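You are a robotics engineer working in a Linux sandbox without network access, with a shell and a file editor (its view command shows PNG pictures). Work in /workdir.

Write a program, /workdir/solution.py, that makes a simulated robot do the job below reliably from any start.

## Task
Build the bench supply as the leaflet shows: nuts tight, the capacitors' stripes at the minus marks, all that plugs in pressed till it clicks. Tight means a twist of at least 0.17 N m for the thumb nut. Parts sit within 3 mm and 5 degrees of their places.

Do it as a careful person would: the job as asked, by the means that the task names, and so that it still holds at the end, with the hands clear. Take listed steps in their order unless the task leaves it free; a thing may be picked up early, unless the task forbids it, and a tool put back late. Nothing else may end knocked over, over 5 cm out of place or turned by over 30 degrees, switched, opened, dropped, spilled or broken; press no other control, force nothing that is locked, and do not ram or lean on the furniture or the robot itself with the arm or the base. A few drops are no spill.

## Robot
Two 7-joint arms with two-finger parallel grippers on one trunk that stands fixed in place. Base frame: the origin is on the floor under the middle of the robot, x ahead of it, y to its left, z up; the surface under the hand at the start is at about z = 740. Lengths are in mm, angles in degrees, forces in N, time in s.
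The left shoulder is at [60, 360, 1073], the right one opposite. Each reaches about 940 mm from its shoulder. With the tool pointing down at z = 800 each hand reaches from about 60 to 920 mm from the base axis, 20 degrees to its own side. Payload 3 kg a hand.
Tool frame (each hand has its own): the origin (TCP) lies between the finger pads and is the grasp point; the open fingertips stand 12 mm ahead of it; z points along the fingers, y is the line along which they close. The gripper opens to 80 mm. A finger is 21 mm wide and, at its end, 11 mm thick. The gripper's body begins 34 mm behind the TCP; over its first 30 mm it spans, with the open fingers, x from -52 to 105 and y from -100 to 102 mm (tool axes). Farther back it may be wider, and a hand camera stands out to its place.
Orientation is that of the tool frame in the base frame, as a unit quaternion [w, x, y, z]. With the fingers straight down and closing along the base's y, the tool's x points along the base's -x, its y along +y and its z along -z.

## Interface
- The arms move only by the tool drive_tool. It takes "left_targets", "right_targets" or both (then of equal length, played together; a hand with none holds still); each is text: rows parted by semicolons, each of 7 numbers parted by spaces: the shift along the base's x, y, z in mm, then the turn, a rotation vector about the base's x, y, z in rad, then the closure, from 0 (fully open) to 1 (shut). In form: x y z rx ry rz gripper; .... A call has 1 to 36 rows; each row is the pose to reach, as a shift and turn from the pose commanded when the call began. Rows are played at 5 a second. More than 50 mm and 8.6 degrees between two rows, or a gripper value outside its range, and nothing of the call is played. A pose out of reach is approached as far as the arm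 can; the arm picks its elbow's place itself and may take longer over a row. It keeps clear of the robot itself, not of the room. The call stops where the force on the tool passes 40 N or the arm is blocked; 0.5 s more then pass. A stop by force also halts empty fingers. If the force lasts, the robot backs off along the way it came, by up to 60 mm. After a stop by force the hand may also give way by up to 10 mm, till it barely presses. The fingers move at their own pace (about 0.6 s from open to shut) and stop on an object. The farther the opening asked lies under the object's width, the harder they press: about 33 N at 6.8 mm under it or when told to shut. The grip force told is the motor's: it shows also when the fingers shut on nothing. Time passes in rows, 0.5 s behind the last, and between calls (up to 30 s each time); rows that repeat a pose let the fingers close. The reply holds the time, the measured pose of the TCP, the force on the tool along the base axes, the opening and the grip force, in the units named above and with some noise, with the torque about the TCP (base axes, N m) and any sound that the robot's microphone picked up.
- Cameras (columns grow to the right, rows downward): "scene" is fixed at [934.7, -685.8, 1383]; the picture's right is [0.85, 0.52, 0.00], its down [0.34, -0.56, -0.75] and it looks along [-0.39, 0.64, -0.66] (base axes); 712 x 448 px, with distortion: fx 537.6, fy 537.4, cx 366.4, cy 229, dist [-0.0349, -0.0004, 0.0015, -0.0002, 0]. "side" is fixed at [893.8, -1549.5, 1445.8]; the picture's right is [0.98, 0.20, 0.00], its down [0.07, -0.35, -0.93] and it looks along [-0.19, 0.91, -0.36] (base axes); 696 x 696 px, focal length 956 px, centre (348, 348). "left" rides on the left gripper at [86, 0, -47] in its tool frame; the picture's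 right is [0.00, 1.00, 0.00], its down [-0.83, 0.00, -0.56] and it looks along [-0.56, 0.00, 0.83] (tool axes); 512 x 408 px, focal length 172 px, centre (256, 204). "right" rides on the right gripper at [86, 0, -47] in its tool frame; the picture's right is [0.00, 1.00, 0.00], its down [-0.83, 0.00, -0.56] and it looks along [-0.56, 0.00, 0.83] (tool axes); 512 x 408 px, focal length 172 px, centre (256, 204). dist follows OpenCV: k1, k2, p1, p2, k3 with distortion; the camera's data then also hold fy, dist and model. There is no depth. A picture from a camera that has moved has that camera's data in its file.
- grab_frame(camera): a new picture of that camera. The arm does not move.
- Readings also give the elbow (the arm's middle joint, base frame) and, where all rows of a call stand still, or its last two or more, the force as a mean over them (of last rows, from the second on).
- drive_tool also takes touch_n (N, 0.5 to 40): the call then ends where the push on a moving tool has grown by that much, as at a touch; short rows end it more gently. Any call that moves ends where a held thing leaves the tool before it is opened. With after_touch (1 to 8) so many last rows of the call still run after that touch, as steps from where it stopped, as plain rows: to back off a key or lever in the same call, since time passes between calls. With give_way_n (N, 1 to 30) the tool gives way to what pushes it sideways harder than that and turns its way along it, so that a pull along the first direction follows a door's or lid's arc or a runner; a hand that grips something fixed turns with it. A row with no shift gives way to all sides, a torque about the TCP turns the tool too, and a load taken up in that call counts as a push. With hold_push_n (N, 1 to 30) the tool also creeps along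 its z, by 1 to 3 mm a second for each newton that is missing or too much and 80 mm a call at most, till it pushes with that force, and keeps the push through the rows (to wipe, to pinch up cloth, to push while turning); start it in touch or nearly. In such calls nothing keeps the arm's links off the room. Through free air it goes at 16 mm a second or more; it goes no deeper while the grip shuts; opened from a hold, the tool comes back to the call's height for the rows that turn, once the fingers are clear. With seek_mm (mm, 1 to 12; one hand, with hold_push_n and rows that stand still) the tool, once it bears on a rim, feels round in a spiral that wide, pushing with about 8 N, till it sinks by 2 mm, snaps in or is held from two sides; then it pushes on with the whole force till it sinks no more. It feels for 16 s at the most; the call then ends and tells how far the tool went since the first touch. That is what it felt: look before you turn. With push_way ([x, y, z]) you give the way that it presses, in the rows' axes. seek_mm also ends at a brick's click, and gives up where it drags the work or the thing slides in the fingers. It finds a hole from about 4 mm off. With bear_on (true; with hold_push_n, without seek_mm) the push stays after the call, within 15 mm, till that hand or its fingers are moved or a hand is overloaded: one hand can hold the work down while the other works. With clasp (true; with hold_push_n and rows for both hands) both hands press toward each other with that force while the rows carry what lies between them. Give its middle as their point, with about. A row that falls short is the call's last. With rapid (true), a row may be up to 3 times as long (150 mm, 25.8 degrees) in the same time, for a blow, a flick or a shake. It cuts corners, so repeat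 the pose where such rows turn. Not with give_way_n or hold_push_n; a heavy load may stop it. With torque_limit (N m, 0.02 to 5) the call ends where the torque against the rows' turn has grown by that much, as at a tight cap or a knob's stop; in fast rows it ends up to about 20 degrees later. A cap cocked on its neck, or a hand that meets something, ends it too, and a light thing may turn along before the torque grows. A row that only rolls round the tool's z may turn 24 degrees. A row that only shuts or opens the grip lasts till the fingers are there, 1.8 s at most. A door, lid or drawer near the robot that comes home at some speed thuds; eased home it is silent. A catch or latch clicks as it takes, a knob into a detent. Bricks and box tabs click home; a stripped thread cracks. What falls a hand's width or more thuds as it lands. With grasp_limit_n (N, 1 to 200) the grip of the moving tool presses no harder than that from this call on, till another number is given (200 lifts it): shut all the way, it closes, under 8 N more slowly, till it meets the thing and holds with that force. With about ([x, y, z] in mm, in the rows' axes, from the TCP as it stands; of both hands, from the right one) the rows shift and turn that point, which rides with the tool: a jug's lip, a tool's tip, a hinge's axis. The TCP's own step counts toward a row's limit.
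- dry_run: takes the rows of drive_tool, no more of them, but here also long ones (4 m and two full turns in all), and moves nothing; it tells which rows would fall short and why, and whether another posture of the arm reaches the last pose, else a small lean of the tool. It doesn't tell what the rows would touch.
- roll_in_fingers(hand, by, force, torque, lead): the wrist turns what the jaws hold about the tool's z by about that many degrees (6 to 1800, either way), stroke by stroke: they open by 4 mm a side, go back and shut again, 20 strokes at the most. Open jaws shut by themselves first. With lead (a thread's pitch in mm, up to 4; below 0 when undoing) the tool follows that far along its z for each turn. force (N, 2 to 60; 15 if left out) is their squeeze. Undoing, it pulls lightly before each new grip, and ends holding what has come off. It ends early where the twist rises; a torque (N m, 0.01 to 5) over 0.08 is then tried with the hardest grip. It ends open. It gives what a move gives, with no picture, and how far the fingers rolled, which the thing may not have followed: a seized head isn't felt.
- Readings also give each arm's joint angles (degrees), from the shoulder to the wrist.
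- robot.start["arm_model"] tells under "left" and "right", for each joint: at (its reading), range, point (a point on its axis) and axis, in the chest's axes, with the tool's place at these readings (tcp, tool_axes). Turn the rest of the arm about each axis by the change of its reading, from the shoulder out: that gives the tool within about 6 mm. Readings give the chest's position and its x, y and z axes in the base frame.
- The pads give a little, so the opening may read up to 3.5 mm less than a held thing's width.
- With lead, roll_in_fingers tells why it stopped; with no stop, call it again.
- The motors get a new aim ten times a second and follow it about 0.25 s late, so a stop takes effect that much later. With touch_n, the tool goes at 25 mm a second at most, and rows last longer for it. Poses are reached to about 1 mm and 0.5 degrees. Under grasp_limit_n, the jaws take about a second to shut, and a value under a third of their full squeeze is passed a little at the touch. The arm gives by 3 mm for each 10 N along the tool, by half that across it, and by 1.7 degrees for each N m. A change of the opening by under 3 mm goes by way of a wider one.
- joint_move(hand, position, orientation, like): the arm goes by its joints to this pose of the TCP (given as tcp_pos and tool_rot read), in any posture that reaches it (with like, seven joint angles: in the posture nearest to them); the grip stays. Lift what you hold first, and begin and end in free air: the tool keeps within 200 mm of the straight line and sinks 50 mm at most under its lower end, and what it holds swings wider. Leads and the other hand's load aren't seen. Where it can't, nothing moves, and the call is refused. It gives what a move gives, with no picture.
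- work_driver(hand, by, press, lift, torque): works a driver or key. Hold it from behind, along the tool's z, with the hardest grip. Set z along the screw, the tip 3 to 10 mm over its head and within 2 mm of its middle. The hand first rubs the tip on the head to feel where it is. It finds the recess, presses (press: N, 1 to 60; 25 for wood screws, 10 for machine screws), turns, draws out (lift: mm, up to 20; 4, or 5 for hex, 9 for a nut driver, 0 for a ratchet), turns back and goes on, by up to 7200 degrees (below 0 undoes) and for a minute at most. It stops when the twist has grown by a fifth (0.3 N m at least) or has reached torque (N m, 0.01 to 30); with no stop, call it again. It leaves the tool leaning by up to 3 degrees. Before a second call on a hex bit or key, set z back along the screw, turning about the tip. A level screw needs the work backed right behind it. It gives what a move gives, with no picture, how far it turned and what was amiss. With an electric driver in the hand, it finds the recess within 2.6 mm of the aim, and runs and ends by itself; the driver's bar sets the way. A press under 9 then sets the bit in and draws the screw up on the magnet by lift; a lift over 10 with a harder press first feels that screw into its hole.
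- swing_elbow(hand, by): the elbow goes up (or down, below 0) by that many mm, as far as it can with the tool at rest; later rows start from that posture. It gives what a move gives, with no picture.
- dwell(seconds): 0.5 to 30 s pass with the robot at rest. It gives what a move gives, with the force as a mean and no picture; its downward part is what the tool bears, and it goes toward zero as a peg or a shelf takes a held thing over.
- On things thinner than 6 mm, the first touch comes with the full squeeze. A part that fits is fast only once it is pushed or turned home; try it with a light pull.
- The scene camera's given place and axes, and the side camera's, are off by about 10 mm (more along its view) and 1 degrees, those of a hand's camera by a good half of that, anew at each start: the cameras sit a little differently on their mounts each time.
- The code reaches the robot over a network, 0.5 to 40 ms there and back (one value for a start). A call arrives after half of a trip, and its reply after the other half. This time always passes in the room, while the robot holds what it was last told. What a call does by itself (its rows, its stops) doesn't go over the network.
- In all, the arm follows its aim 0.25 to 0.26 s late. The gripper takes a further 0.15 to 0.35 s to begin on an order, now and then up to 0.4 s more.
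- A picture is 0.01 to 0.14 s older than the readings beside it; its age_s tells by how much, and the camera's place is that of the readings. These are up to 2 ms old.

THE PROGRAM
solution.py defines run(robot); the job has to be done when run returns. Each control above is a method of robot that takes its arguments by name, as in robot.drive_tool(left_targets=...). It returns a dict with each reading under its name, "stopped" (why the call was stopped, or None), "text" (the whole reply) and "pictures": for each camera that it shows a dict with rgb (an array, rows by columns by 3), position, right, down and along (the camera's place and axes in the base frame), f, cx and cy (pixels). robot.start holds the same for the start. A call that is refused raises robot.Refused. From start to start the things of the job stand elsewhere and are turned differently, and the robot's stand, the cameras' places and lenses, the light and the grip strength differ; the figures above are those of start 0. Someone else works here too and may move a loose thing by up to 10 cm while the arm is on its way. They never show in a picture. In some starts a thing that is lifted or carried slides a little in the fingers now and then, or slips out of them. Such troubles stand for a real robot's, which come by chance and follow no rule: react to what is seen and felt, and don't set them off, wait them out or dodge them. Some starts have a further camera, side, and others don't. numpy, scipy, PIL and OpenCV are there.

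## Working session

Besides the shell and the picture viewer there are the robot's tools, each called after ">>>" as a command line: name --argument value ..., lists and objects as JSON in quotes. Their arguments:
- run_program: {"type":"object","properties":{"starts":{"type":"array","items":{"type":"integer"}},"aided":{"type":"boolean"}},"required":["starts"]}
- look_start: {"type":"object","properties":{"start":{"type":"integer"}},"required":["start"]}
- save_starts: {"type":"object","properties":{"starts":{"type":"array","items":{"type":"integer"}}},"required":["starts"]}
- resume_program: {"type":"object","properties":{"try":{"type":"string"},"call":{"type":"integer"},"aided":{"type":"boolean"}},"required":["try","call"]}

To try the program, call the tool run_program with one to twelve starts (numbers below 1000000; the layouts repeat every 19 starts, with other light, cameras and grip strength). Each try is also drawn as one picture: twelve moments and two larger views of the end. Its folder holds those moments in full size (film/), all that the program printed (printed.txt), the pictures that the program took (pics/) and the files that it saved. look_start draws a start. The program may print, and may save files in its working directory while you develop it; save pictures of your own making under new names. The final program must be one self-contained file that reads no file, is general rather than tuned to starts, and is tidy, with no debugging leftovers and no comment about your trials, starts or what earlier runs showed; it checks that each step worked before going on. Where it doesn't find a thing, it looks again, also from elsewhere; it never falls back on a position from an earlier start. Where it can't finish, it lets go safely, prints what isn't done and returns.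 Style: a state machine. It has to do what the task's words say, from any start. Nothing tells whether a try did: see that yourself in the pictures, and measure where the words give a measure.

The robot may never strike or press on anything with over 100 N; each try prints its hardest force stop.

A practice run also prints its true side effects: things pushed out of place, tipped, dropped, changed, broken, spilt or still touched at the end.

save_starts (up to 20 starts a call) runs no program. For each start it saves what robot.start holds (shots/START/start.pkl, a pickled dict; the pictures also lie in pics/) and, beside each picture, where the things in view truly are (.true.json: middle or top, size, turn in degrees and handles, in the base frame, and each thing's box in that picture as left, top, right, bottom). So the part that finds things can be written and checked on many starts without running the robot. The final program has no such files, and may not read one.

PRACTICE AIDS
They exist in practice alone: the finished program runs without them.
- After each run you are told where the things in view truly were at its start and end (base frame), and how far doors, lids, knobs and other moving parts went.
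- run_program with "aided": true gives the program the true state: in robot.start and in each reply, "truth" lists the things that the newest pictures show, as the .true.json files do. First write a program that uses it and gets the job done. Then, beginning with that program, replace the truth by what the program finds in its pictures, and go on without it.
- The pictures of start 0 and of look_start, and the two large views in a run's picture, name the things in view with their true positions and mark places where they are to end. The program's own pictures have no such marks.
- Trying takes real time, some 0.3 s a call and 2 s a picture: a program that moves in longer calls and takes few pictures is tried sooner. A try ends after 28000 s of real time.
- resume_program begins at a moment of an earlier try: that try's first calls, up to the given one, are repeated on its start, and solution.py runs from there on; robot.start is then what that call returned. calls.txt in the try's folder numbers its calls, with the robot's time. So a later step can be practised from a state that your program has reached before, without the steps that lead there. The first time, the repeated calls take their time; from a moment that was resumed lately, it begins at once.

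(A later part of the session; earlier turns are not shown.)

```bash
cd /workdir && cat src/c_parts.py src/d_view.py
```

```text
# ---------------------------------------------------------------- the parts

SIGHTS = Rotation.random(500, random_state=0).apply(UP)


def spread_over(rows, count):
    return rows[np.linspace(0, len(rows) - 1, count).astype(int)]


@dataclass(eq=False)
class Kind:
    """A part's shape about the middle of the face it sits on; x runs along the chassis.

    The first solid is its body. face holds points of its top that have its colour: log red/green,
    log blue/green and log brightness, all against the bench; coats are the colours of its sides,
    where they differ. It looks the same again when turned by period (0: round).
    """
    name: str
    solids: list
    face: np.ndarray
    colour: tuple
    marks: list = field(default_factory=list)
    period: float = 0.0
    coats: tuple = ()

    def edges(self, eye):
        """The edges that show from this eye."""
        edges = np.vstack([s.edges(eye) for s in self.solids if s.drawn] + self.marks)
        return edges[~hidden(self.solids, edges[:, :3], eye, -0.25)]

    @cached_property
    def middle(self):
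        return (self.skin.min(0) + self.skin.max(0)) / 2

    @cached_property
    def span(self):
        return float(np.linalg.norm(self.skin - self.middle, axis=1).max())

    @cached_property
    def core(self):
        """Some points well inside the body."""
        skin = self.solids[0].skin(4.0)
        return spread_over(skin + 0.3 * (skin.mean(0) - skin), 24)

    @cached_property
    def looks(self):
        """For each of the SIGHTS, an equal number of the edges that show from there."""
        return np.array([spread_over(self.edges(self.middle + 150 * sight), 56) for sight in SIGHTS])

    @cached_property
    def skin(self):
        return np.vstack([solid.skin(4.0) for solid in self.solids])

    @cached_property
    def outline(self):
        """The level edges that show from straight above."""
        edges = np.vstack([s.lines[s.lines[:, 2] == s.high] for s in self.solids if s.drawn] + self.marks)
        return edges[~hidden(self.solids, edges[:, :3], 1e4 * UP, -0.25)]

    @cached_property
    def stands(self):
        """Whether it can stand on the bench, having no pins."""
        return self.skin[:, 2].min() > -1

    @cached_property
    def radius(self):
        return float(np.linalg.norm(self.skin[:, :2], axis=1).max())


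@dataclass(eq=False)
class Thing:
    """A part in the room. Once it is built in, base is the thing that it sits on."""
    kind: Kind
    pose: np.ndarray
    base: "Thing" = None

    def skin(self):
        return carry(self.pose, self.kind.skin)

    def gap(self, points):
        local = carry(inverse(self.pose), points)
        return np.min([solid.gap(local) for solid in self.kind.solids], axis=0)


def pins(spread):
    return [Cylinder(1.5, -7, 0, (0, y)) for y in (-spread, spread)]


TALL_STUD, SHORT_STUDS = (-95, 44), ((-117, -43), (43, -43))
FUSE_HOLDER, SINK_SEAT, FAN_SLOT = (-42, 45), (-3, 45), (43, 45)
PANEL_SLOTS = ((101, -66), (101, 66))
SOCKETS = (-45, -15, 14, 44)
WINDOW, SHAFTS = (0, 36), ((0, -9.7), (0, -46.7))
WHITE, BLACK, WOOD = (0.03, -0.03, 0.1), (0.02, 0.08, -1.1), (0.28, -0.42, 0.0)

CHASSIS = Kind("chassis", [
    Box((270, 154.4), 6.5, 9), *[Box((270, 2.8), 6.5, 18, (0, y)) for y in (-78.6, 78.6)],
    Cylinder(3, 9, 69, TALL_STUD), *[Cylinder(2.5, 9, 42, at) for at in SHORT_STUDS],
    Cylinder(8.8, 9, 43, FUSE_HOLDER), Box((24.1, 48.1), 9, 17, SINK_SEAT),
    Box((22.2, 52), 9, 22, FAN_SLOT), *[Box((52, 12), 9, 17, at) for at in PANEL_SLOTS]],
    rectangle((150, 40), 9, (-10, -20)), (-0.26, 0.2, -0.3), [circle(30, 9.4, TALL_STUD)], 360)
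BOARD = Kind("board", [Box((186, 56), 0, 2), Box((116.2, 22.2), 2, 10), Box((20, 9), 2, 11, (-78, -22))],
             rectangle((130, 50), 2), (-0.64, -0.34, -0.75),
             [circle(3.4, 2, (x, 0)) for x in (-80, 80)]
             + [circle(2.5, 10, (x, y)) for x in SOCKETS for y in (-5, 5)], 360)
PANEL = Kind("panel", [Box((56.4, 140.3), 40, 42.8), *[Box((39.6, 3), 0, 40, (0, y)) for y in (-66, 66)],
                       *[Cylinder(3, 43, 56, at, drawn=False) for at in SHAFTS]],
             rectangle((46, 130), 43), (0.04, -0.13, 0.3), [rectangle((35.8, 30.3), 42.8, WINDOW)], 360)
LOW_RACK = Kind("low rack", [Box((150, 42), 0, 11)], rectangle((130, 34), 11), WOOD, [], 180)
HIGH_RACK = Kind("high rack", [Box((150, 60), 0, 32)], rectangle((80, 46), 32), WOOD, [], 180)
TEST_RIG = Kind("test rig", [Box((99, 92), 12, 46), Box((136, 113), 0, 12, drawn=False)],
                rectangle((88, 80), 46), (0.0, 0.12, -0.8), [], 180)
SPACER = Kind("spacer", [Cylinder(7, 0, 14)], circle(5.2, 14), WHITE, [circle(3.4, 13.7), circle(3.4, 0.3)])
RING = Kind("transformer", [Cylinder(29.2, 7, 24), Cylinder(24, 0, 30, drawn=False)],
            circle(20, 30), (0.6, -0.47, -0.55))
DISC = Kind("clamp disc", [Cylinder(21.8, 0, 2), Cylinder(8.7, 2, 12)], circle(16, 2), WHITE, [circle(4, 11.7), circle(4, 0)])
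NUT = Kind("thumb nut", [Cylinder(12, 7, 15.6), Cylinder(8, 0, 7)],
           circle(7.5, 15.6), (0.22, -0.75, -0.5), [circle(3.5, 15.6), circle(3.5, 0)])
CAPACITOR = Kind("capacitor", [Cylinder(10.9, 0.5, 34.5), *pins(5)], circle(5, 34.5), (0.02, 0.03, -0.15),
                 [circle(8.8, 34.7)], coats=((0.55, -0.08, -0.6),))
RECTIFIER = Kind("rectifier", [Box((19.6, 21.4), 0.3, 13.7), *pins(5)], circle(7, 13.7), BLACK, [circle(2.6, 13.7)], 180)
RELAY = Kind("relay", [Box((19.6, 25.6), 0.3, 21.7), *pins(5)], circle(6, 21.7), (-0.68, 0.45, -0.45), [], 180)
FUSE = Kind("fuse carrier", [Cylinder(8.2, 0, 12.8), Cylinder(4, -27, 0)],
            circle(4, 12.8), (0.19, -1.08, -0.2))
SINK = Kind("heat sink", [Box((29.8, 49.8), 0, 44.7, drawn=False), *pins(15),
                          *[Box((29.8, 1.5), 0, 44.7, (0, y)) for y in (-24.15, 24.15)]],
            rectangle((1, 40), 44.7), (0.02, 0.04, -0.2),
            [segment((3 * x, 6.04 * fin + y, 44.7), (14.9 * x, 6.04 * fin + y, 44.7))
             for x in (-1, 1) for y in (-0.75, 0.75) for fin in range(-3, 4)]
            + [segment((x, 6.04 * fin + 1, 44.7), (x, 6.04 * fin + 5, 44.7))
               for x in (-2.5, 2.5) for fin in range(-4, 4)], 180)
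FAN = Kind("fan", [Box((12, 41), 0, 41)], rectangle((4, 30), 41), BLACK, [], 180)
METER = Kind("meter", [Box((42.7, 37), 16, 28.3), Box((33.5, 28), 0, 16)], circle(11, 28.3), WHITE,
             [rectangle((37.3, 30.2), 28.4)], 180, (WHITE, BLACK))
RED_KNOB = Kind("red knob", [Cylinder(10.1, 0.5, 16.6)], circle(6, 16.6), (1.1, 0.0, -0.7), [circle(3.5, 0.5)])
BLUE_KNOB = Kind("blue knob", [Cylinder(10.1, 0.5, 16.6)], circle(6, 16.6), (-0.5, 0.6, -0.6), [circle(3.5, 0.5)])


# ---------------------------------------------------------------- pictures

class View:
    """One picture of a hand camera, with the hand's pose and opening at that moment."""

    def __init__(self, picture, tool, opening, mount, bench_colour):
        self.rgb = np.ascontiguousarray(picture["rgb"])
        self.colours = self.rgb.astype(np.float32)
        self.focal = picture["f"]
        self.centre = np.array([picture["cx"], picture["cy"]]) - 0.5
        self.told = shift(*picture["position"])
        self.told[:3, :3] = Rotation.from_matrix(
            np.stack([picture["right"], picture["down"], picture["along"]], 1)).as_matrix()
        self.tool, self.opening, self.hand = tool, opening, HAND_BODY + fingers(opening)
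        self.bench_colour = bench_colour
        self.remount(mount)

    def remount(self, mount):
        self.pose = self.told @ mount
        self.eye = self.pose[:3, 3]
        self.open = np.pad(np.ones(np.array(self.rgb.shape[:2]) - 8, np.uint8), 4)
        for solid in self.hand:
            pixels = self.project(carry(self.tool, solid.skin(20.0))).clip(-1e4, 1e4)
            cv2.fillConvexPoly(self.open, cv2.convexHull(pixels.astype(np.int32)), 0)

    def project(self, points):
        local = (points - self.eye) @ self.pose[:3, :3]
        return local[..., :2] / np.maximum(local[..., 2:], 1.0) * self.focal + self.centre

    def shows(self, pixels):
        """Which pixels lie in the picture and off the hand."""
        return cv2.remap(self.open, pixels.astype(np.float32), None, cv2.INTER_NEAREST) > 0

    def worth(self, points):
        """Near and steep views of a place count for more."""
        way = (self.eye - points).astype(np.float32)
        return (200 * way[..., 2] / np.einsum("...i,...i", way, way)) ** 2

    def clear(self, points, things=()):
        """Which points neither the hand nor one of the things hides."""
        pixels = self.project(points)
        free = ((pixels >= 5) & (pixels < np.array(self.rgb.shape[1::-1]) - 5)).all(-1)
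        middle = points.mean(0)
        spread = np.linalg.norm(points - middle, axis=1).max()
        near = [t for t in things if off_line(t.pose[:2, 3], middle[:2], self.eye[:2]) < t.kind.radius + spread]
        for solids, pose in [(self.hand, self.tool)] + [(t.kind.solids, t.pose) for t in near]:
            back = inverse(pose)
            free &= ~hidden(solids, carry(back, points), carry(back, self.eye), 0.8)
        return free

    def sample(self, pixels):
        return cv2.remap(self.colours, pixels.astype(np.float32), None, cv2.INTER_CUBIC)

    def tones(self, colours):
        """Colours of this picture, in the terms in which a kind of part has them."""
        red, green, blue = np.moveaxis(np.log(colours.clip(0) + 4), -1, 0)
        return np.stack([red - green, blue - green, (red + green + blue) / 3], -1) - self.bench_colour


HAND_BODY = (Box((64, 204), -100, -34), Box((24, 36), -90, -42, (-42, 0)))


@cache
def fingers(opening):
    """The fingers in the tool frame."""
    return tuple(Box((21, outer - inner), low, high, (0, side * (opening + inner + outer) / 2))
                 for inner, outer, low, high in ((0, 11, -8, 12), (2, 17, -16, -2), (4, 22, -24, -10), (4, 27, -34, -20))
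                 for side in (-1, 1))


def calibrate(views):
    """Finds how the camera really sits on its hand, from points seen in several of the views."""
    sift, found = cv2.SIFT_create(contrastThreshold=0.02, enable_precise_upscale=True), []
    mask = np.full(views[0].rgb.shape[:2], 255, np.uint8)
    mask[250:, :200] = mask[250:, 320:] = mask[350:] = 0
    for view in views:
        keys, looks = sift.detectAndCompute(cv2.cvtColor(view.rgb, cv2.COLOR_RGB2GRAY), mask)
        rays = np.c_[(np.array([k.pt for k in keys]) - view.centre) / view.focal, np.ones(len(keys))]
        found.append((rays, np.sqrt(looks / looks.sum(1, keepdims=True))))
    pairs = [(i, j, found[i][0][a.queryIdx], found[j][0][a.trainIdx])
             for i, j in itertools.combinations(range(len(views)), 2)
             for a, b in cv2.BFMatcher().knnMatch(found[i][1], found[j][1], k=2)
             if a.distance < 0.72 * b.distance]
    first, second, rays_a, rays_b = map(np.array, zip(*pairs))

    def misses(x):
        poses = np.array([view.told for view in views]) @ moved(x)
        one, two = poses[first], poses[second]
        a = np.einsum("nij,nj->ni", one[:, :3, :3], rays_a)
        b = np.einsum("nij,nj->ni", two[:, :3, :3], rays_b)
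        base, normal = two[:, :3, 3] - one[:, :3, 3], np.cross(a, b)
        lines = np.c_[np.einsum("nij,ni->nj", one[:, :3, :2], np.cross(b, base)),
                      np.einsum("nij,ni->nj", two[:, :3, :2], np.cross(base, a))]
        depths = [(np.cross(base, ray) * normal).sum(1) / ((normal ** 2).sum(1) + 1e-12) for ray in (b, a)]
        error = (base * normal).sum(1) / (np.linalg.norm(lines, axis=1) + 1e-9) * views[0].focal
        return error, (np.minimum(*depths) > 40) & (depths[0] < 1500), one[:, :3, 3] + a * depths[0][:, None]

    x, scale = np.zeros(6), np.array([6, 6, 6, 1.1, 1.1, 1.1])
    for limit in (8, 3, 1.5, 0.8, 0.6):
        error, ahead, points = misses(x)
        good = ahead & (np.abs(error) < limit)
        x = least_squares(lambda x: np.r_[misses(x)[0][good], 0.2 * x / scale], x,
                          loss="soft_l1", f_scale=limit / 4, x_scale=scale).x
    return moved(x), points[good]


def edge_pixels(view, kind, pose, others):
    """The model's edge points that this view shows: points, pixels and normals in the picture."""
    edges = kind.edges(carry(inverse(pose), view.eye))
    if upright(pose):
        edges = edges[edges[:, 2] > -0.1]
    if not len(edges):
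        return np.zeros((3, 0, 3))
    points = carry(pose, edges[:, :3])
    pixels = view.project(points)
    tangents = view.project(carry(pose, edges[:, :3] + 0.1 * edges[:, 3:])) - pixels
    lengths = np.linalg.norm(tangents, axis=1)
    keep = view.clear(points, others) & (lengths > 0.015)
    normals = tangents[keep][:, ::-1] * (1, -1) / lengths[keep, None]
    return edges[keep, :3], pixels[keep], normals


def nearest_edges(view, pixels, normals, reach):
    """How far along each normal the picture has an edge, and how strong it is."""
    steps = np.arange(-reach - 1.5, reach + 1.6, 0.5)
    lines = pixels[:, None] + steps[None, :, None] * normals[:, None]
    across = (normals[:, ::-1] * (-1, 1))[:, None]
    profile = sum(view.sample(lines + k * across) for k in (-1, 0, 1)) / 3
    slope = np.linalg.norm(profile[:, 3:] - profile[:, :-3], axis=2)
    offsets = (steps[3:] + steps[:-3]) / 2
    peaks = (slope[:, 1:-1] >= slope[:, 2:]) & (slope[:, 1:-1] >= slope[:, :-2])
    best = (np.sqrt(slope[:, 1:-1]) * peaks * np.exp(-0.5 * (offsets[1:-1] / reach) ** 2)).argmax(1) + 1
    rows = np.arange(len(pixels))
    before, top, after = (slope[rows, best + k] for k in (-1, 0, 1))
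    fine = np.clip(0.25 * (before - after) / np.minimum(before - 2 * top + after, -1e-6), -0.5, 0.5)
    return offsets[best] + fine, top * peaks[rows, best - 1]


def match_edges(kind, pose_at, freedom, views, others, reaches):
    """Finds the values x at which the model, at pose_at(x, view), lies on the edges in the views.

    freedom tells how far each value may stray. Returns x and which edge points are borne out.
    """
    x, prior = np.zeros(len(freedom)), np.diag(0.5 / np.square(freedom))
    for reach in reaches:
        slopes, errors, strengths = [], [], []
        for view in views:
            points, pixels, normals = edge_pixels(view, kind, pose_at(x, view), others)
            if len(points) < 5:
                continue
            error, strength = nearest_edges(view, pixels, normals, reach)
            nudged = [view.project(carry(pose_at(x + 0.01 * unit, view), points)) for unit in np.eye(len(x))]
            slopes.append(((np.array(nudged) - pixels) * normals).sum(2).T / 0.01)
            errors.append(error)
            strengths.append(strength)
        if not errors:
            return x, np.zeros(1, bool)
        slope, error = np.vstack(slopes), np.concatenate(errors)
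        trust, step = np.clip((np.concatenate(strengths) - 8) / 25, 0, 1), 0 * x
        for _ in range(6):
            weight = trust / (1 + ((error - slope @ step) / (0.3 * reach)) ** 2) ** 2
            step = np.linalg.solve(slope.T @ (slope * weight[:, None]) + prior,
                                   slope.T @ (weight * error) - prior @ x)
        x = x + step
    return x, (np.abs(error - slope @ step) < 0.8) & (trust > 0.1)


def fit(kind, pose, views, others=(), freedom=None, axes=None, reaches=(4, 3, 2, 1.5, 1.5)):
    """The pose near this one that the views bear out best, and the share of its edges that they do.

    freedom tells how far it may shift along and turn about the axes; without it, it stays standing.
    """
    freedom = np.array(freedom or (20, 20, 0, 0, 0, 20 if kind.period or not upright(pose) else 0), float)
    axes = shift(*carry(pose, kind.middle)) if axes is None else axes
    local, free = inverse(axes) @ pose, np.eye(6)[freedom > 0]

    def pose_at(x, _):
        return axes @ moved(x @ free) @ local

    x, borne_out = match_edges(kind, pose_at, freedom[freedom > 0], views, others, reaches)
    return pose_at(x, None), float(borne_out.mean())


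def evidence(kind, pose, views, others):
    """How many of the model's edge points the views bear out at this pose, less those they do not."""
    borne_out = match_edges(kind, lambda x, _: pose @ shift(*x), (0.1,) * 3, views, others, (1.5,))[1]
    return float((borne_out - 0.45).sum())


def refine_mount(views, thing):
    """The last correction to a camera's mount, from a known thing that stands on the bench."""
    def pose_at(x, view):
        return view.pose @ inverse(view.pose @ moved(x[:6])) @ thing.pose @ placed(x[6], x[7], 0, x[8])

    freedom = (1, 1, 2, 0.2, 0.2, 0.2, 20, 20, 20)
    return moved(match_edges(thing.kind, pose_at, freedom, views, (), (4, 3, 2, 1.5, 1.5, 1.5))[0][:6])
```

```bash
cd /workdir && cat src/e_find.py
```

```text
# ---------------------------------------------------------------- finding things

class Area:
    """A level patch of the bench as all the views together show it from above."""

    def __init__(self, views, frame, half, step=1.0):
        self.views, self.frame, self.step = views, frame, step
        self.grid = np.stack(np.meshgrid(*[np.arange(-h, h, step) for h in half]), -1)
        self.fields = {}

    def points(self, height):
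        return carry(self.frame, np.dstack([self.grid, np.full(self.grid.shape[:2], height)]))

    def edge_field(self, height):
        """At each place, the direction (as twice its angle) and sureness of an edge at that height."""
        if height not in self.fields:
            points = self.points(height).astype(np.float32)
            total, weights = 0.0, 1e-9
            for view in self.views:
                pixels = view.project(points)
                weight = view.worth(points) * cv2.erode(view.shows(pixels).astype(np.float32), None)
                picture = view.sample(pixels)
                gx, gy = (cv2.Sobel(picture, cv2.CV_32F, *order) for order in ((1, 0), (0, 1)))
                xx, yy, xy = (np.einsum("ijk,ijk->ij", a, b) for a, b in ((gx, gx), (gy, gy), (gx, gy)))
                total = total + np.array([xx - yy, 2 * xy]) * (weight / (xx + yy + 70 ** 2))
                weights = weights + weight
            self.fields[height] = (total / weights).astype(np.float32)
        return self.fields[height]

    def scores(self, kind, rest, yaw):
        """How well the part's outline lies on the edges, for each place of its middle."""
        outline, size = kind.outline, math.ceil(kind.radius / self.step) + 1
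        cells = np.rint(carry(turn("z", yaw), outline[:, :3])[:, :2] / self.step).astype(int) + size
        doubled = 2 * (np.arctan2(outline[:, 4], outline[:, 3]) + math.radians(yaw))
        total, heights = 0.0, 3 * np.rint((rest + outline[:, 2]) / 3)
        for height in np.unique(heights):
            level = heights == height
            if level.mean() < 0.1:
                continue
            for edges, wave in zip(self.edge_field(height), (np.cos, np.sin)):
                stencil = np.zeros((2 * size + 1,) * 2, np.float32)
                np.add.at(stencil, (cells[level, 1], cells[level, 0]), -wave(doubled[level]))
                total = total + cv2.filter2D(edges, -1, stencil, borderType=cv2.BORDER_CONSTANT)
        return total / len(outline)

    def candidates(self, kind, rest, count):
        """The poses where the part's outline fits best."""
        turns = math.ceil(math.radians(kind.period) * kind.radius / (3 * self.step)) or 1
        yaws = np.arange(turns) * kind.period / turns
        scores = np.array([self.scores(kind, rest, yaw) for yaw in yaws])
        best, which = scores.max(0), scores.argmax(0)
        peaks = np.argwhere(best >= cv2.dilate(best, np.ones((9, 9))))
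        peaks = peaks[np.argsort(-best[tuple(peaks.T)])][:count]
        return [self.frame @ placed(*self.grid[i, j], rest, yaws[which[i, j]]) for i, j in peaks]


def colour_of(points, views, others=()):
    """The colour of these points in each view that shows them, and the worth of those views."""
    colours, weights = [], []
    for view in views:
        shown = points[view.clear(points, others)]
        if len(shown) > len(points) / 3:
            colours.append(view.tones(np.median(view.sample(view.project(shown)[None])[0], axis=0)))
            weights.append(float(view.worth(shown).mean()))
    return np.reshape(colours, (-1, 3)), np.array(weights)


def alike(tones, colour):
    spread = np.r_[0.13 + 0.3 * np.abs(colour[:2]), 0.7]
    return np.exp(-0.5 * (((tones - colour) / spread) ** 2).sum(-1))


def coated(kind, tones):
    """From 0 to 1: whether these could be the part's colours, in light or shade."""
    return np.max([alike(tones + (0, 0, shade), coat)
                   for coat in kind.coats or [kind.colour] for shade in (0, 0.6)], axis=0)


def likeness(kind, pose, views, others):
    """From 0 to 1: whether the part has its colour at this pose."""
    if upright(pose):
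        colours, weights = colour_of(carry(pose, kind.face[:, :3]), views, others)
        return float(alike(colours, kind.colour) @ weights / (weights.sum() + 1e-12))
    core = carry(pose, kind.core)
    tones = [view.tones(view.sample(view.project(core)[None])[0])[view.clear(core, others)] for view in views]
    return min(1.0, 1.5 * coated(kind, np.vstack(tones)).sum() / (sum(map(len, tones)) + 1e-12))


def judge(kind, pose, views, others):
    """Fits the part near this pose; returns the pose and, from 0 to 1, how sure it is to be there."""
    face = carry(pose, kind.face[:, :3])
    views = sorted(views, key=lambda view: -view.worth(face).mean() * view.clear(face, others).mean())[:6]
    if likeness(kind, pose, views, others) < 0.03:
        return pose, 0.0
    pose, share = fit(kind, pose, views, others, reaches=(3, 2, 1.5))
    return pose, share * likeness(kind, pose, views, others) ** 0.3


def search(kind, rest, area, others):
    """All the places in the area where such a part may stand at that height, the surest first."""
    found = []
    for pose in area.candidates(kind, rest, 30 if kind.radius < 50 else 8):
        body = carry(pose, kind.skin[kind.skin[:, 2] > 1])
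        if all(thing.gap(body).min() > -4.5 for thing in others):
            turns = (0, 180) if kind.period == 360 else (0,)
            found += [judge(kind, pose @ turn("z", yaw), area.views, others) for yaw in turns]
    return sorted(found, key=lambda entry: -entry[1])


SIDES = Rotation.create_group("O")


class Clues:
    """Where one view has edges and a part's colours, for trying very many poses of the part at once."""

    def __init__(self, view, kind):
        self.view, self.kind = view, kind
        self.coat = coated(kind, view.tones(view.colours)).astype(np.float32) * view.open
        picture = np.log(view.colours + 25)
        gx, gy = (cv2.Sobel(picture, cv2.CV_32F, *order) for order in ((1, 0), (0, 1)))
        xx, yy, xy = (np.einsum("ijk,ijk->ij", a, b) for a, b in ((gx, gx), (gy, gy), (gx, gy)))
        self.edges = np.dstack([xx - yy, 2 * xy]) * (view.open / (xx + yy + 0.6))[..., None]

    def at(self, picture, pixels):
        column, row = np.moveaxis(np.rint(pixels).astype(int), -1, 0)
        return picture[row.clip(0, len(picture) - 1), column.clip(0, picture.shape[1] - 1)]

    def promise(self, middles):
        """Whether there is anything like the part about each of these points."""
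        size = self.kind.span * self.view.focal / 160
        busy = cv2.GaussianBlur(np.linalg.norm(self.edges, axis=2), (0, 0), size / 1.5)
        return self.at(cv2.GaussianBlur(self.coat, (0, 0), size / 3) * np.minimum(busy, 0.2), self.view.project(middles))

    def scores(self, turns, middles, blur):
        """How well the part fits for each of these turns (matrices) with its middle at these points."""
        kind, view = self.kind, self.view
        sights = np.einsum("nji,nj->ni", turns, view.eye - middles)
        edges, backs = kind.looks[(sights @ SIGHTS.T).argmax(1)], turns.transpose(0, 2, 1)
        points = (edges[..., :3] - kind.middle) @ backs + middles[:, None]
        pixels = view.project(points)
        x, y = np.moveaxis(view.project(points + edges[..., 3:] @ backs) - pixels, -1, 0)
        found = self.at(cv2.GaussianBlur(self.edges, (0, 0), blur) * (0.6 + 0.7 * blur), pixels)
        lined = (found[..., 0] * (y * y - x * x) - found[..., 1] * 2 * x * y) / (x * x + y * y + 0.02)
        coat = self.at(self.coat, view.project((kind.core - kind.middle) @ backs + middles[:, None]))
        return lined.clip(-0.3, 0.8).mean(1) * np.minimum(1.5 * coat.mean(1) + 0.1, 1)


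def apart(points, scores, spacing, count):
    """The indices of the best of the points that keep this distance from each other."""
    chosen, scores = [], scores.copy()
    while len(chosen) < count and scores.max() > -np.inf:
        chosen.append(scores.argmax())
        scores[np.linalg.norm(points - points[chosen[-1]], axis=1) < spacing] = -np.inf
    return chosen


def guesses(kind, views, target, reach, others):
    """Poses near the target in which the part may lie, whichever way up: random tries, the best bred on."""
    chance, clues = np.random.default_rng(0), [Clues(view, kind) for view in views]
    size = kind.solids[0].skin(4.0).std(0).min()
    middles = (*target[:2], TABLE) + chance.uniform((-reach, -reach, size), (reach, reach, 75), (150000, 3))
    promise = np.mean([np.log(clue.promise(middles) + 0.01) for clue in clues], axis=0)
    best = np.argsort(-promise)[:20000]
    middles, promise = middles[best], promise[best]
    gaps = np.min([middles[:, 2] - TABLE] + [thing.gap(middles) for thing in others], axis=0)
    promise[(gaps < 2) | (gaps > kind.span + 3)] = -np.inf
    places = middles[apart(middles, promise, 0.8 * kind.span, 30)]
    shown = np.array([view.clear(places, others) for view in views])
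    origins = chance.integers(len(places), size=50000)
    lying = Rotation.from_rotvec(chance.uniform(0, 2 * np.pi, (35000, 1)) * UP) * SIDES[chance.integers(24, size=35000)]
    turns = Rotation.concatenate([lying, Rotation.random(15000, random_state=0)])
    middles, scale = places[origins], min(0.25 * kind.span, 8)
    for blur in np.geomspace(1.2 + kind.span / 10, 1.0, 6):
        turns = Rotation.from_rotvec(chance.normal(0, 0.7 * scale / kind.span, middles.shape)) * turns
        middles = middles + chance.normal(0, scale, middles.shape)
        scores = sum(clue.scores(turns.as_matrix(), middles, blur) * seen[origins] for clue, seen in zip(clues, shown))
        scores /= shown.sum(0)[origins] + 1
        ends = np.hstack([middles, middles + kind.span * turns.apply(UP)])
        best = apart(ends, scores, 0.5 * kind.span, 60)
        poses = [shift(*middles[i]) @ spin(turns[i].as_rotvec()) @ shift(*-kind.middle) for i in best]
        best = np.repeat(best, 200)
        turns, middles, origins, scale = turns[best], middles[best], origins[best], 0.62 * scale
    return poses[:12]


def settle(kind, pose, views, others):
    """Fits the part near this pose, free to tilt; returns the pose and how sure it is to be there."""
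    pose, share = fit(kind, pose, views, others, (20,) * 6, reaches=(4, 3, 2, 1.5))
    body = carry(pose, kind.skin[kind.skin[:, 2] > (1 if upright(pose) else -99)])
    if carry(pose, kind.skin)[:, 2].min() < TABLE - 3 or any(thing.gap(body).min() < -4.5 for thing in others):
        return pose, 0.0
    return pose, share * likeness(kind, pose, views, others) ** 0.3


def find_anyhow(kind, views, target, reach, others):
    """The likeliest pose of the part near the target, however it has fallen, and how sure that is."""
    area = Area(views, shift(*target[:2], TABLE), (reach + kind.radius,) * 2, 1.3 + 1.3 * (kind.radius > 50))
    standing = [pose for rest in (0, 10, 32) for pose in area.candidates(kind, rest, 3)]
    found = [settle(kind, pose, views, others) for pose in standing + guesses(kind, views, target, reach, others)]
    pose, sureness = max(found, key=lambda entry: entry[1])
    middle = kind.core.mean(0)
    found = [settle(kind, pose @ shift(*middle) @ spin(way) @ shift(*-middle), views, others) for way in SIDES.as_rotvec()]
    found = [entry for entry in found if entry[1] > 0.75 * sureness] + [(pose, sureness)]
    return max(found, key=lambda entry: evidence(kind, entry[0], views, others))


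def find_leaflet(points, front):
    """The steep plane that most of the points lie on: its normal toward front and a point on it."""
    points = points[(points[:, 2] > TABLE + 20) & (points[:, 2] < TABLE + 300)]
    best, chance = points[:0], np.random.default_rng(0)
    for _ in range(400 if len(points) > 30 else 0):
        a, b, c = points[chance.choice(len(points), 3, replace=False)]
        normal = np.cross(b - a, c - a)
        normal /= np.linalg.norm(normal) + 1e-9
        near = points[np.abs((points - a) @ normal) < 2]
        if 0.1 < abs(normal[2]) < 0.8 and len(near) > len(best):
            best = near
    if len(best) < 30:
        return None
    middle = best.mean(0)
    normal = np.linalg.svd(best - middle, full_matrices=False)[2][2]
    return normal * np.sign((front - middle) @ normal), middle


def stripe_contrast(pose, views, others):
    """How much paler a capacitor at this pose is on its -y side than next to it."""
    bearings = np.radians(np.array([-50, -40, -8, 0, 8, 40, 50]) - 90)
    ways = np.c_[np.cos(bearings), np.sin(bearings), 0 * bearings] @ pose[:3, :3].T
    side = pose[:3, 3] + 10.9 * ways + np.arange(10, 30, 4)[:, None, None] * UP
    total, weights = 0.0, 0.05
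    for view in views:
        sight = (view.eye - side[2, 3]) / np.linalg.norm(view.eye - side[2, 3])
        flanks = [i for i in (0, 1, 5, 6) if ways[i] @ sight > 0.3]
        if flanks and ways[3] @ sight > 0.35 and view.clear(side.reshape(-1, 3), others).all():
            colours = np.log(view.sample(view.project(side)).clip(0) + 4)
            pale = np.median(colours[..., 2] - 0.6 * colours[..., 0], axis=0)
            total += (ways[3] @ sight) * (pale[2:5].min() - pale[flanks].mean())
            weights += ways[3] @ sight
    return total / weights


def dial_yaw(thing, views, others):
    """The yaw of the meter, counted so that its letter, which is below the middle, stands upright."""
    below, above = (colour_of(carry(thing.pose, circle(1.2, 28.3, (0, y))[:, :3]), views, others) for y in (-4, 4))
    brightness = [colours[:, 2] @ weights / (weights.sum() + 1e-12) for colours, weights in (below, above)]
    return yaw_of(thing.pose) + 180 * (brightness[0] > brightness[1])
```

```bash
cd /workdir && cat src/f_arm.py src/g_bench.py
```

```text
# ---------------------------------------------------------------- an arm

CAMERA = np.array([86.0, 0.0, -47.0])
MOST_ROWS = 36
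DOWN = [0, 0, -1]


class Trouble(Exception):
    """Something did not go as it should."""


def tip_depth(lean):
    """How far the lowest corner of the fingertips is under the TCP."""
    return 12 * math.cos(math.radians(lean)) + 10.5 * abs(math.sin(math.radians(lean)))


def closure_for(opening):
    return float(np.clip(1 - opening / 80, 0, 1))


def steps_for(way, stride, turning=8.0):
    return max(np.linalg.norm(way[:3]) / stride, np.linalg.norm(way[3:]) / turning)


def eased(steps):
    """The shares of a way of so many full steps at which the rows lie, slow at both ends."""
    count = math.ceil(steps) + 2 if steps > 2 else math.ceil(1.5 * steps + 0.01)
    speeds = np.minimum(np.minimum(np.arange(count), np.arange(count)[::-1]) + 1, 3)
    return np.cumsum(speeds) / speeds.sum()


class Arm:
    """One arm with its hand and camera. Every move is worked out from the measured pose."""

    def __init__(self, robot, side, sounds):
        self.robot, self.side, self.sounds = robot, side, sounds
        self.outward = 1 if side == "left" else -1
        self.shoulder = np.array([60.0, 360.0 * self.outward, 1073.0])
        self.home = shift(350, 400 * self.outward, 1050) @ pointing_down(0)
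        self.mount, self.bench_colour = np.eye(4), np.zeros(3)
        self.read(robot.start)
        self.closure = 0.0

    def read(self, reply):
        w, x, y, z = reply[self.side + "_tool_rot"]
        self.pose = shift(*reply[self.side + "_tcp_pos"])
        self.pose[:3, :3] = Rotation.from_quat([x, y, z, w]).as_matrix()
        self.opening = reply[self.side + "_opening"]
        self.force = np.array(reply[self.side + "_wrist_force"])
        self.text, self.stopped = reply.get("text", ""), reply.get("stopped")
        self.listen(reply)

    def listen(self, reply):
        self.sounds += re.findall(r"\b(snap|pop)\b", " ".join(re.findall("heard:.*", reply.get("text", ""))))
        return reply

    def to_wrist(self, pose):
        """The way from the shoulder to the wrist, with the tool at this pose."""
        return pose[:3, 3] - 207 * pose[:3, 2] - self.shoulder

    def wrist(self, pose):
        """About where the wrist's cross joint is, which sits off the tool's axis; z is that joint's axis."""
        way = self.to_wrist(pose) @ pose[:3, :3]
        middle = 45 * self.outward
        roll = middle + np.clip(wrap(math.degrees(math.atan2(way[1], -way[0])) - middle), -162, 162)
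        return pose @ placed(0, 0, -207, -roll) @ shift(88) @ turn("x", 90)

    def spare_reach(self, pose):
        """How much farther the arm could stretch at this pose of the tool."""
        return 719 - float(np.linalg.norm(self.wrist(pose)[:3, 3] - self.shoulder))

    def spare_bend(self, pose):
        """How much farther the wrist could bend outward at this pose of the tool."""
        way = self.wrist(pose)[:3, 3] - self.shoulder
        length, level = np.linalg.norm(way), np.linalg.norm(way[:2])
        forearm = math.acos(min((length ** 2 + 47624) / (786 * length), 1)) - math.atan2(way[2], level)
        return math.degrees(math.atan2(-pose[2, 2], pose[:2, 2] @ way[:2] / level) - forearm) + 12

    def easy_yaw(self, pose):
        """The yaw at which the last joint is in the middle of its range, with the tool here."""
        way = self.to_wrist(pose)
        return math.degrees(math.atan2(way[1], way[0])) - 45 * self.outward

    def spare_turn(self, pose):
        return 164 - abs(wrap(heading_of(pose)[0] - self.easy_yaw(pose)))

    def comfort(self, pose):
        """Up to 1: how far the joints are from their limits; below 0 the pose is out of reach."""
        return min(1.0, self.spare_reach(pose) / 25, (self.spare_turn(pose) + 15) / 30, self.spare_bend(pose) / 10)

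    def stance(self, pose):
        """A pose as x, y, z, yaw and lean, the yaw counted the way round that the last joint allows."""
        (yaw, lean), easy = heading_of(pose), self.easy_yaw(pose)
        return np.array([*pose[:3, 3], easy + wrap(yaw - easy), lean])

    def line(self, start, goal, stride=40.0, turning=8.0):
        """The rows from start to goal."""
        first, way = self.stance(start), self.stance(goal) - self.stance(start)
        shares = eased(max(steps_for(way, stride, turning), angle(start, goal) / turning))
        if np.abs(way[3:]).max() < 20:
            return [between(start, goal, share) for share in shares]
        return [shift(*v[:3]) @ pointing_down(*v[3:]) for v in first + shares[:-1, None] * way] + [goal]

    def rows(self, poses, closures=None):
        closures = closures or [self.closure] * len(poses)
        rows = [[*(pose[:3, 3] - self.pose[:3, 3]), *twist(self.pose, pose), closure]
                for pose, closure in zip(poses, closures)]
        return {self.side + "_targets": "; ".join(" ".join(f"{value:.4f}" for value in row) for row in rows)}

    def reaches(self, goals):
        """Whether the arm could go through the goals in straight lines."""
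        legs = [self.line(*ends) for ends in zip([self.pose, *goals], goals)]
        poses = [row for leg in legs for row in leg[::-8][::-1]]
        try:
            return "fall short" not in self.listen(self.robot.dry_run(**self.rows(poses)))["text"]
        except self.robot.Refused:
            return False

    def drive(self, poses, closures=None, **options):
        """Plays the poses as rows; tells whether they ran to their end."""
        for first in range(0, len(poses), MOST_ROWS):
            self.read(self.robot.drive_tool(**self.rows(poses[first:first + MOST_ROWS], closures), **options))
            if self.stopped or "out of reach" in self.text:
                return False
        return True

    def glide(self, *goals, stride=40.0, **options):
        """Goes through the goals in straight lines; tells whether it got to the last."""
        rows = [row for ends in zip([self.pose, *goals], goals) for row in self.line(*ends, stride)]
        return self.drive(rows if options else rows + rows[-1:], **options)

    def press(self, force, depth):
        """Goes straight down till it presses with this force, by depth at most, and lets off again."""
        self.glide(raised(self.pose, -depth), stride=1.5, touch_n=force)

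    def seek(self):
        """Feels round for the hole that the part in hand has just missed."""
        self.drive([self.pose] * 2, hold_push_n=10, push_way=DOWN, seek_mm=4)

    def set_opening(self, opening, **options):
        self.closure = closure_for(opening)
        self.drive([self.pose] * 2, **options)

    def view(self, reply):
        return View(reply["pictures"][self.side], self.pose, self.opening, self.mount, self.bench_colour)

    def look(self):
        return self.view(self.listen(self.robot.grab_frame(camera=self.side)))


# ---------------------------------------------------------------- the bench

# What there is to find: the kind, how many, and how high above the bench they stand.
STOCK = ((BOARD, 1, 12), (PANEL, 1, 0), (RING, 1, 0), (DISC, 1, 0), (SINK, 1, 32), (RELAY, 1, 32),
         (FUSE, 1, 32), (CAPACITOR, 2, 11), (RECTIFIER, 1, 11), (METER, 1, 0), (NUT, 3, 0), (SPACER, 2, 0),
         (FAN, 1, 0), (RED_KNOB, 1, 0), (BLUE_KNOB, 1, 0), (HIGH_RACK, 1, 0), (LOW_RACK, 1, 0), (TEST_RIG, 1, 0))
FURNITURE = (HIGH_RACK, LOW_RACK, TEST_RIG)
SURE, LIKELY = 0.5, 0.38

# The rest of the hand in the tool frame: its middle, the camera and the wrist.
HAND_BULK = (Box((30, 60), -40, -29.5), Box((40, 50), -90, -34, (52, 0)), Box((16, 50), -90, -43, (80, 0)),
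             Box((17, 50), -90, -55, (96.5, 0)), Box((110, 110), -260, -100))
WRIST = Cylinder(62, -60, 132)
HAND_CORNERS = np.vstack([solid.skin(500.0) for solid in HAND_BODY + HAND_BULK])


def find_chassis(views):
    """The pose of the chassis, from single views that need not be exact; None if they do not show it."""
    for view in views:
        area = Area([view], shift(550, 0, TABLE), (400, 600), 4.0)
        fits = [fit(CHASSIS, pose, [view], freedom=(20, 20, 20, 3, 3, 20)) for pose in area.candidates(CHASSIS, 0, 3)]
        pose, share = max(fits, key=lambda entry: entry[1])
        if share > 0.6:
            return placed(*pose[:2, 3], TABLE, yaw_of(pose))
    return None


class Bench:
    """What is known of the things on the bench."""

    def __init__(self, chassis):
        self.chassis, self.things, self.leaflet, self.cleared = chassis, [chassis], None, []

    def all(self, kind):
        return [thing for thing in self.things if thing.kind is kind]

    def loose(self, kind):
        return [thing for thing in self.all(kind) if thing.base is None]

    def others(self, thing):
        return [other for other in self.things if other is not thing]

    def missing(self):
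        return [kind for kind, count, _ in STOCK if kind not in FURNITURE and len(self.all(kind)) < count]

    def move(self, thing, pose):
        """Notes a new pose of the thing, and of all that is built on it."""
        for rider in self.things:
            if rider.base is thing:
                self.move(rider, pose @ inverse(thing.pose) @ rider.pose)
        thing.pose = pose

    def take_stock(self, views, least):
        """Searches the views for all that is not yet known."""
        areas = [Area(views, self.chassis.pose @ shift(60, 50), (470, 230), step) for step in (1.3, 2.6)]
        known = len(self.things)
        for kind, count, rest in STOCK:
            if len(self.all(kind)) == count:
                continue
            for pose, sureness in search(kind, rest, areas[kind.radius > 50], self.things):
                enough = sureness > (0.25 if kind in FURNITURE else least)
                if enough and len(self.all(kind)) < count and all(distance(pose, t.pose) > 12 for t in self.all(kind)):
                    self.things.append(Thing(kind, pose))
        for thing in self.things[known:]:
            self.orient(thing, views)

    def review(self, views):
        """Forgets the loose things that the views show to be gone, and searches for all that is missing."""
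        for thing in [t for t in self.things[1:] if t.base is None and t.kind not in FURNITURE]:
            others = self.others(thing)
            in_sight = colour_of(carry(thing.pose, thing.kind.face[:, :3]), views, others)[1].sum() > 1
            if in_sight and judge(thing.kind, thing.pose, views, others)[1] < 0.25:
                self.things.remove(thing)
        self.take_stock(views, LIKELY)

    def orient(self, thing, views):
        """Settles the turn that the outline leaves open. Parts pinned in a rack lie along it."""
        kind, place, others = thing.kind, thing.pose[:3, 3], self.others(thing)
        along, yaw = yaw_of(self.chassis.pose), yaw_of(thing.pose)
        racks = [yaw_of(t.pose) for t in others if t.kind in FURNITURE and t.gap(place[None])[0] < 2]
        if kind is CAPACITOR:
            yaws = racks[0] + np.array([0, 180]) if racks else np.arange(0, 360, 5)
            contrast, yaw = max((stripe_contrast(placed(*place, yaw), views, others), yaw) for yaw in yaws)
            if contrast < 0.4:
                self.things.remove(thing)
        elif kind is METER:
            yaw = dial_yaw(thing, views, others)
        elif kind.period == 180:
            yaw = along + wrap((racks[0] if racks and abs(wrap(racks[0] - yaw, 180)) < 6 else yaw) - along, 180)
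        thing.pose = placed(*place, yaw)

    def obstacles(self, without):
        return np.vstack([thing.skin() for thing in self.others(without)])

    def before_leaflet(self, points):
        return ((points - self.leaflet[1]) @ self.leaflet[0]).min() if self.leaflet else math.inf

    def room(self, arm, tool, opening, obstacles, most):
        """How far the hand stays from the obstacles, the bench and the leaflet at this pose.

        What is lower than the fingertips does not count for the fingers.
        """
        corners = carry(tool, HAND_CORNERS)
        tips = carry(tool, [(x, y, 12) for x in (-10.5, 10.5) for y in (-opening / 2 - 11, opening / 2 + 11)])
        gaps = [most, corners[:, 2].min() - TABLE - 4, self.before_leaflet(np.vstack([corners, tips]))]
        wrist = arm.wrist(tool)
        for solids, pose, lowest, span in ((HAND_BODY + HAND_BULK, tool, corners[:, 2].min() - most, 230),
                                           (fingers(opening), tool, tips[:, 2].min() - 1, 90),
                                           ((WRIST,), wrist, wrist[2, 3] - 100 - most, 170)):
            near = (obstacles[:, 2] > lowest) & (np.abs(obstacles[:, :2] - pose[:2, 3]) < span).all(1)
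            points = carry(inverse(pose), obstacles[near])
            gaps += [solid.gap(points).min(initial=most) for solid in solids]
        return float(min(gaps))

    def passes(self, arm, tool, load, obstacles):
        """Whether the hand and its load (points in the tool frame) are well above all that is near."""
        points = carry(tool, load)
        near = (np.abs(obstacles[:, :2] - tool[:2, 3]) < np.abs(points[:, :2] - tool[:2, 3]).max(0) + 35).all(1)
        return (points[:, 2].min() > obstacles[near, 2].max(initial=TABLE + 35) + 14
                and self.before_leaflet(points) > 15 and self.room(arm, tool, 80.0, obstacles, 15.0) > 14)

    def free_spots(self, without):
        """The places that parts were taken from, those with the most room around them first."""
        obstacles = self.obstacles(without)[:, :2]
        return sorted(self.cleared, key=lambda spot: -min(np.linalg.norm(obstacles - spot[:2], axis=1).min(),
                                                          self.before_leaflet(spot) - 60))
```

```bash
cd /workdir && cat src/h_plan.py
```

```text
# ---------------------------------------------------------------- the leaflet's steps, and how to take hold

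@dataclass
class Grip:
    """Where the fingers take a part: how low their tips reach, its width there, and the hand's yaws.

    With a skew the hand comes at that angle to the part, which turns as the fingers shut.
    """
    tip: float
    width: float
    yaws: tuple = None
    at: tuple = (0, 0)
    leans: tuple = (0, -10, 10, -17, 17, -24, 24, -31, -38, -45)
    cost: float = 0.0
    skew: float = 0.0

    def pose(self, yaw, lean):
        return shift(*self.at, self.tip + tip_depth(lean)) @ pointing_down(yaw, lean)


ACROSS, ALONG = (0, 180), (90, -90)
FLAT = (-38, -45, -52, -59)
GRIPS = {
    SPACER: [Grip(3, 14), Grip(7, 14, cost=0.15)],
    RING: [Grip(19.5, 58.4, leans=(0,))],
    DISC: [Grip(5, 17.4)],
    BOARD: [Grip(3.5, 20, ALONG, (-78, -25), (0, 10, -10))],
    NUT: [Grip(9.5, 24)],
    CAPACITOR: [Grip(15, 21.8), Grip(24, 21.8, cost=0.1)],
    RELAY: [Grip(5, 25.6, ACROSS)],
    RECTIFIER: [Grip(3, 21.4, ACROSS)],
    SINK: [Grip(24, 49.8, ACROSS)],
    FUSE: [Grip(2.5, 16.4)],
    FAN: [Grip(24, 12, ALONG), Grip(24, 41, ACROSS), Grip(29, 41, ACROSS, leans=FLAT, cost=0.05),
          *[Grip(27, 12, (yaw,), (0, yaw / 10), FLAT, 0.1, skew) for yaw in ALONG for skew in (0, -12, 12, -24, 24)]],
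    PANEL: [Grip(34, 19, ACROSS, (0, 60.6))],
    METER: [Grip(tip, width, yaws, cost=cost) for tip, cost in ((18.5, 0), (22, 0.15))
            for width, yaws in ((42.7, ALONG), (37, ACROSS))],
    RED_KNOB: [Grip(3, 20.2), Grip(8, 20.2, cost=0.1)],
    BLUE_KNOB: [Grip(3, 20.2), Grip(8, 20.2, cost=0.1)],
}


class Fixing(Enum):
    REST = "stands loose on the bench"
    STACK = "slides into its place"
    SCREW = "is screwed down a stud"
    PLUG = "is pressed in till it clicks"
    CLIP = "is set in its window and pushed home"


@dataclass(eq=False)
class Step:
    """A part's seat on its base, how far above the seat it begins to enter, and what holds it there."""
    number: int
    kind: Kind
    base: Kind
    seat: np.ndarray
    entry: float
    fixing: Fixing
    troubles: int = 0
    rested: bool = False

    @property
    def any_turn(self):
        return self.fixing is Fixing.REST or (self.kind.period == 0 and self.kind is not CAPACITOR)


def leaflet_steps():
    return [
        *[Step(2, SPACER, CHASSIS, shift(*at, 9), 33, Fixing.STACK) for at in SHORT_STUDS],
        Step(2, RING, CHASSIS, shift(*TALL_STUD, 10), 59, Fixing.STACK),
        Step(3, BOARD, CHASSIS, shift(-37, -43, 23), 19, Fixing.STACK),
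        Step(3, DISC, CHASSIS, shift(*TALL_STUD, 40), 29, Fixing.STACK),
        *[Step(4, NUT, CHASSIS, shift(*at, 25), 17, Fixing.SCREW) for at in SHORT_STUDS],
        Step(4, NUT, CHASSIS, shift(*TALL_STUD, 52), 17, Fixing.SCREW),
        *[Step(5, CAPACITOR, BOARD, shift(x, 0, 10), 7, Fixing.PLUG) for x in SOCKETS[1:3]],
        Step(6, RELAY, BOARD, shift(SOCKETS[3], 0, 10), 7, Fixing.PLUG),
        Step(6, RECTIFIER, BOARD, shift(SOCKETS[0], 0, 10), 7, Fixing.PLUG),
        Step(7, FUSE, CHASSIS, shift(*FUSE_HOLDER, 43), 27, Fixing.PLUG),
        Step(7, SINK, CHASSIS, shift(*SINK_SEAT, 17), 7, Fixing.PLUG),
        Step(7, FAN, CHASSIS, shift(*FAN_SLOT, 9), 13, Fixing.STACK),
        Step(8, PANEL, CHASSIS, shift(101, 0, 9), 8, Fixing.PLUG),
        Step(9, METER, PANEL, shift(*WINDOW, 27), 16, Fixing.CLIP),
        Step(10, RED_KNOB, PANEL, shift(*SHAFTS[0], 46), 10, Fixing.PLUG),
        Step(10, BLUE_KNOB, PANEL, shift(*SHAFTS[1], 46), 10, Fixing.PLUG),
    ]


@dataclass
class Hold:
    """A pose of the hand on a part: how comfortable it is, up to 1, and how wide the fingers can open."""
    yaw: float
    stance: np.ndarray
    ease: float
    opening: float


@dataclass
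class Plan:
    """One way to carry a part to the seat of a step."""
    score: float
    step: Step
    arm: Arm
    thing: Thing
    grip: Grip
    lean: float
    pick: Hold
    end: Hold

    @property
    def grasp(self):
        """The tool's pose on the part while it is carried."""
        return self.grip.pose(self.pick.yaw, self.lean)

    @property
    def approach(self):
        """The tool's pose in the room as the fingers shut."""
        return self.thing.pose @ self.grip.pose(self.pick.yaw + self.grip.skew, self.lean)

    @property
    def seat(self):
        """The part's pose on its base, with the turn that it gets there."""
        return self.step.seat @ turn("z", self.end.yaw - self.pick.yaw)


def good_holds(bench, arm, tools, width, obstacles):
    """Those of the tool's poses, given by yaw, that the arm reaches without touching anything."""
    holds = []
    for yaw, tool in tools.items():
        reach, options = arm.comfort(tool), []
        for play in (6, 4, 2.5) if reach > 0 else ():
            room = bench.room(arm, tool, width + 2 * play, obstacles, 10.0)
            if room > 1:
                options.append((min(reach, (room - 1) / 7) - 0.04 * (6 - play), width + 2 * play))
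            if not -3 < room < 8:
                break
        if options:
            holds.append(Hold(yaw, arm.stance(tool), *max(options)))
    return holds


def plans(bench, arms, thing, step, thorough=False):
    """The ways to carry the thing to the step's seat, the best first."""
    found, obstacles = [], bench.obstacles(thing)
    goal = bench.all(step.base)[0].pose @ step.seat
    choices = [(grip.cost + 0.006 * abs(lean), grip, lean) for grip in GRIPS[thing.kind] for lean in grip.leans]
    for (cost, grip, lean), arm in itertools.product(sorted(choices, key=lambda choice: choice[0]), arms):
        if not thorough and any(plan.score > 0.95 - cost for plan in found):
            break
        span = grip.width + 41 * abs(math.sin(math.radians(grip.skew)))
        tools = {yaw: thing.pose @ grip.pose(yaw + grip.skew, lean) for yaw in grip.yaws or range(0, 360, 10)}
        picks = good_holds(bench, arm, tools, span, obstacles)
        yaws = range(0, 360, 15) if step.any_turn and picks else [pick.yaw for pick in picks]
        ends = good_holds(bench, arm, {yaw: goal @ grip.pose(yaw, lean) for yaw in yaws}, grip.width, obstacles)
        now = arm.stance(arm.pose)
        for pick, end in itertools.product(picks, ends):
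            if step.any_turn or pick.yaw == end.yaw:
                effort = steps_for(pick.stance - now, 40) + steps_for(end.stance - pick.stance, 40)
                score = min(pick.ease, end.ease) + 0.1 * (pick.ease + end.ease - 2) - cost - 0.002 * effort
                found.append(Plan(score, step, arm, thing, grip, lean, pick, end))
    return sorted(found, key=lambda plan: -plan.score)


def fingertip_on(bench, arms, thing):
    """An arm and a pose with its shut fingertips on top of the thing, or None."""
    obstacles, (x, y) = bench.obstacles(thing), GRIPS[thing.kind][0].at
    top = Grip(thing.kind.face[0, 2], 0, at=(x, y))
    for lean, arm in itertools.product((0, -17, -31), arms):
        tools = {yaw: thing.pose @ top.pose(yaw, lean) for yaw in range(0, 360, 30)}
        holds = [hold for hold in good_holds(bench, arm, tools, 0, obstacles) if hold.ease > 0.5]
        if holds:
            return arm, min((tools[hold.yaw] for hold in holds), key=lambda tool: angle(tool, arm.pose))
    return None


def viewpoints(bench, arms, target, height):
    """An arm and its poses for up to four looks at the target from all round, from this height or a bit more."""
    obstacles, best = bench.obstacles(None), (arms[0], [])
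    for arm in arms:
        tools = []
        for yaw in range(0, 360, 20):
            options = [shift(*target + rise * UP) @ pointing_down(yaw, lean) @ shift(-30, 0, -height)
                       for rise in (0, 25, 50) for lean in (0, -20, 20, -35)]
            tools += itertools.islice((tool for tool in options if arm.comfort(tool) > 0.5
                                       and bench.room(arm, tool, 80.0, obstacles, 15.0) > 14), 1)
        tools.sort(key=lambda tool: arm.stance(tool)[3])
        tools = [tools[i] for i in sorted({round(share * (len(tools) - 1)) for share in (0.08, 0.36, 0.64, 0.92)})
                 if tools], len(tools)
        if tools[1] > 12:
            return arm, tools[0]
        best = max(best, (arm, tools[0]), key=lambda entry: len(entry[1]))
    return best
```

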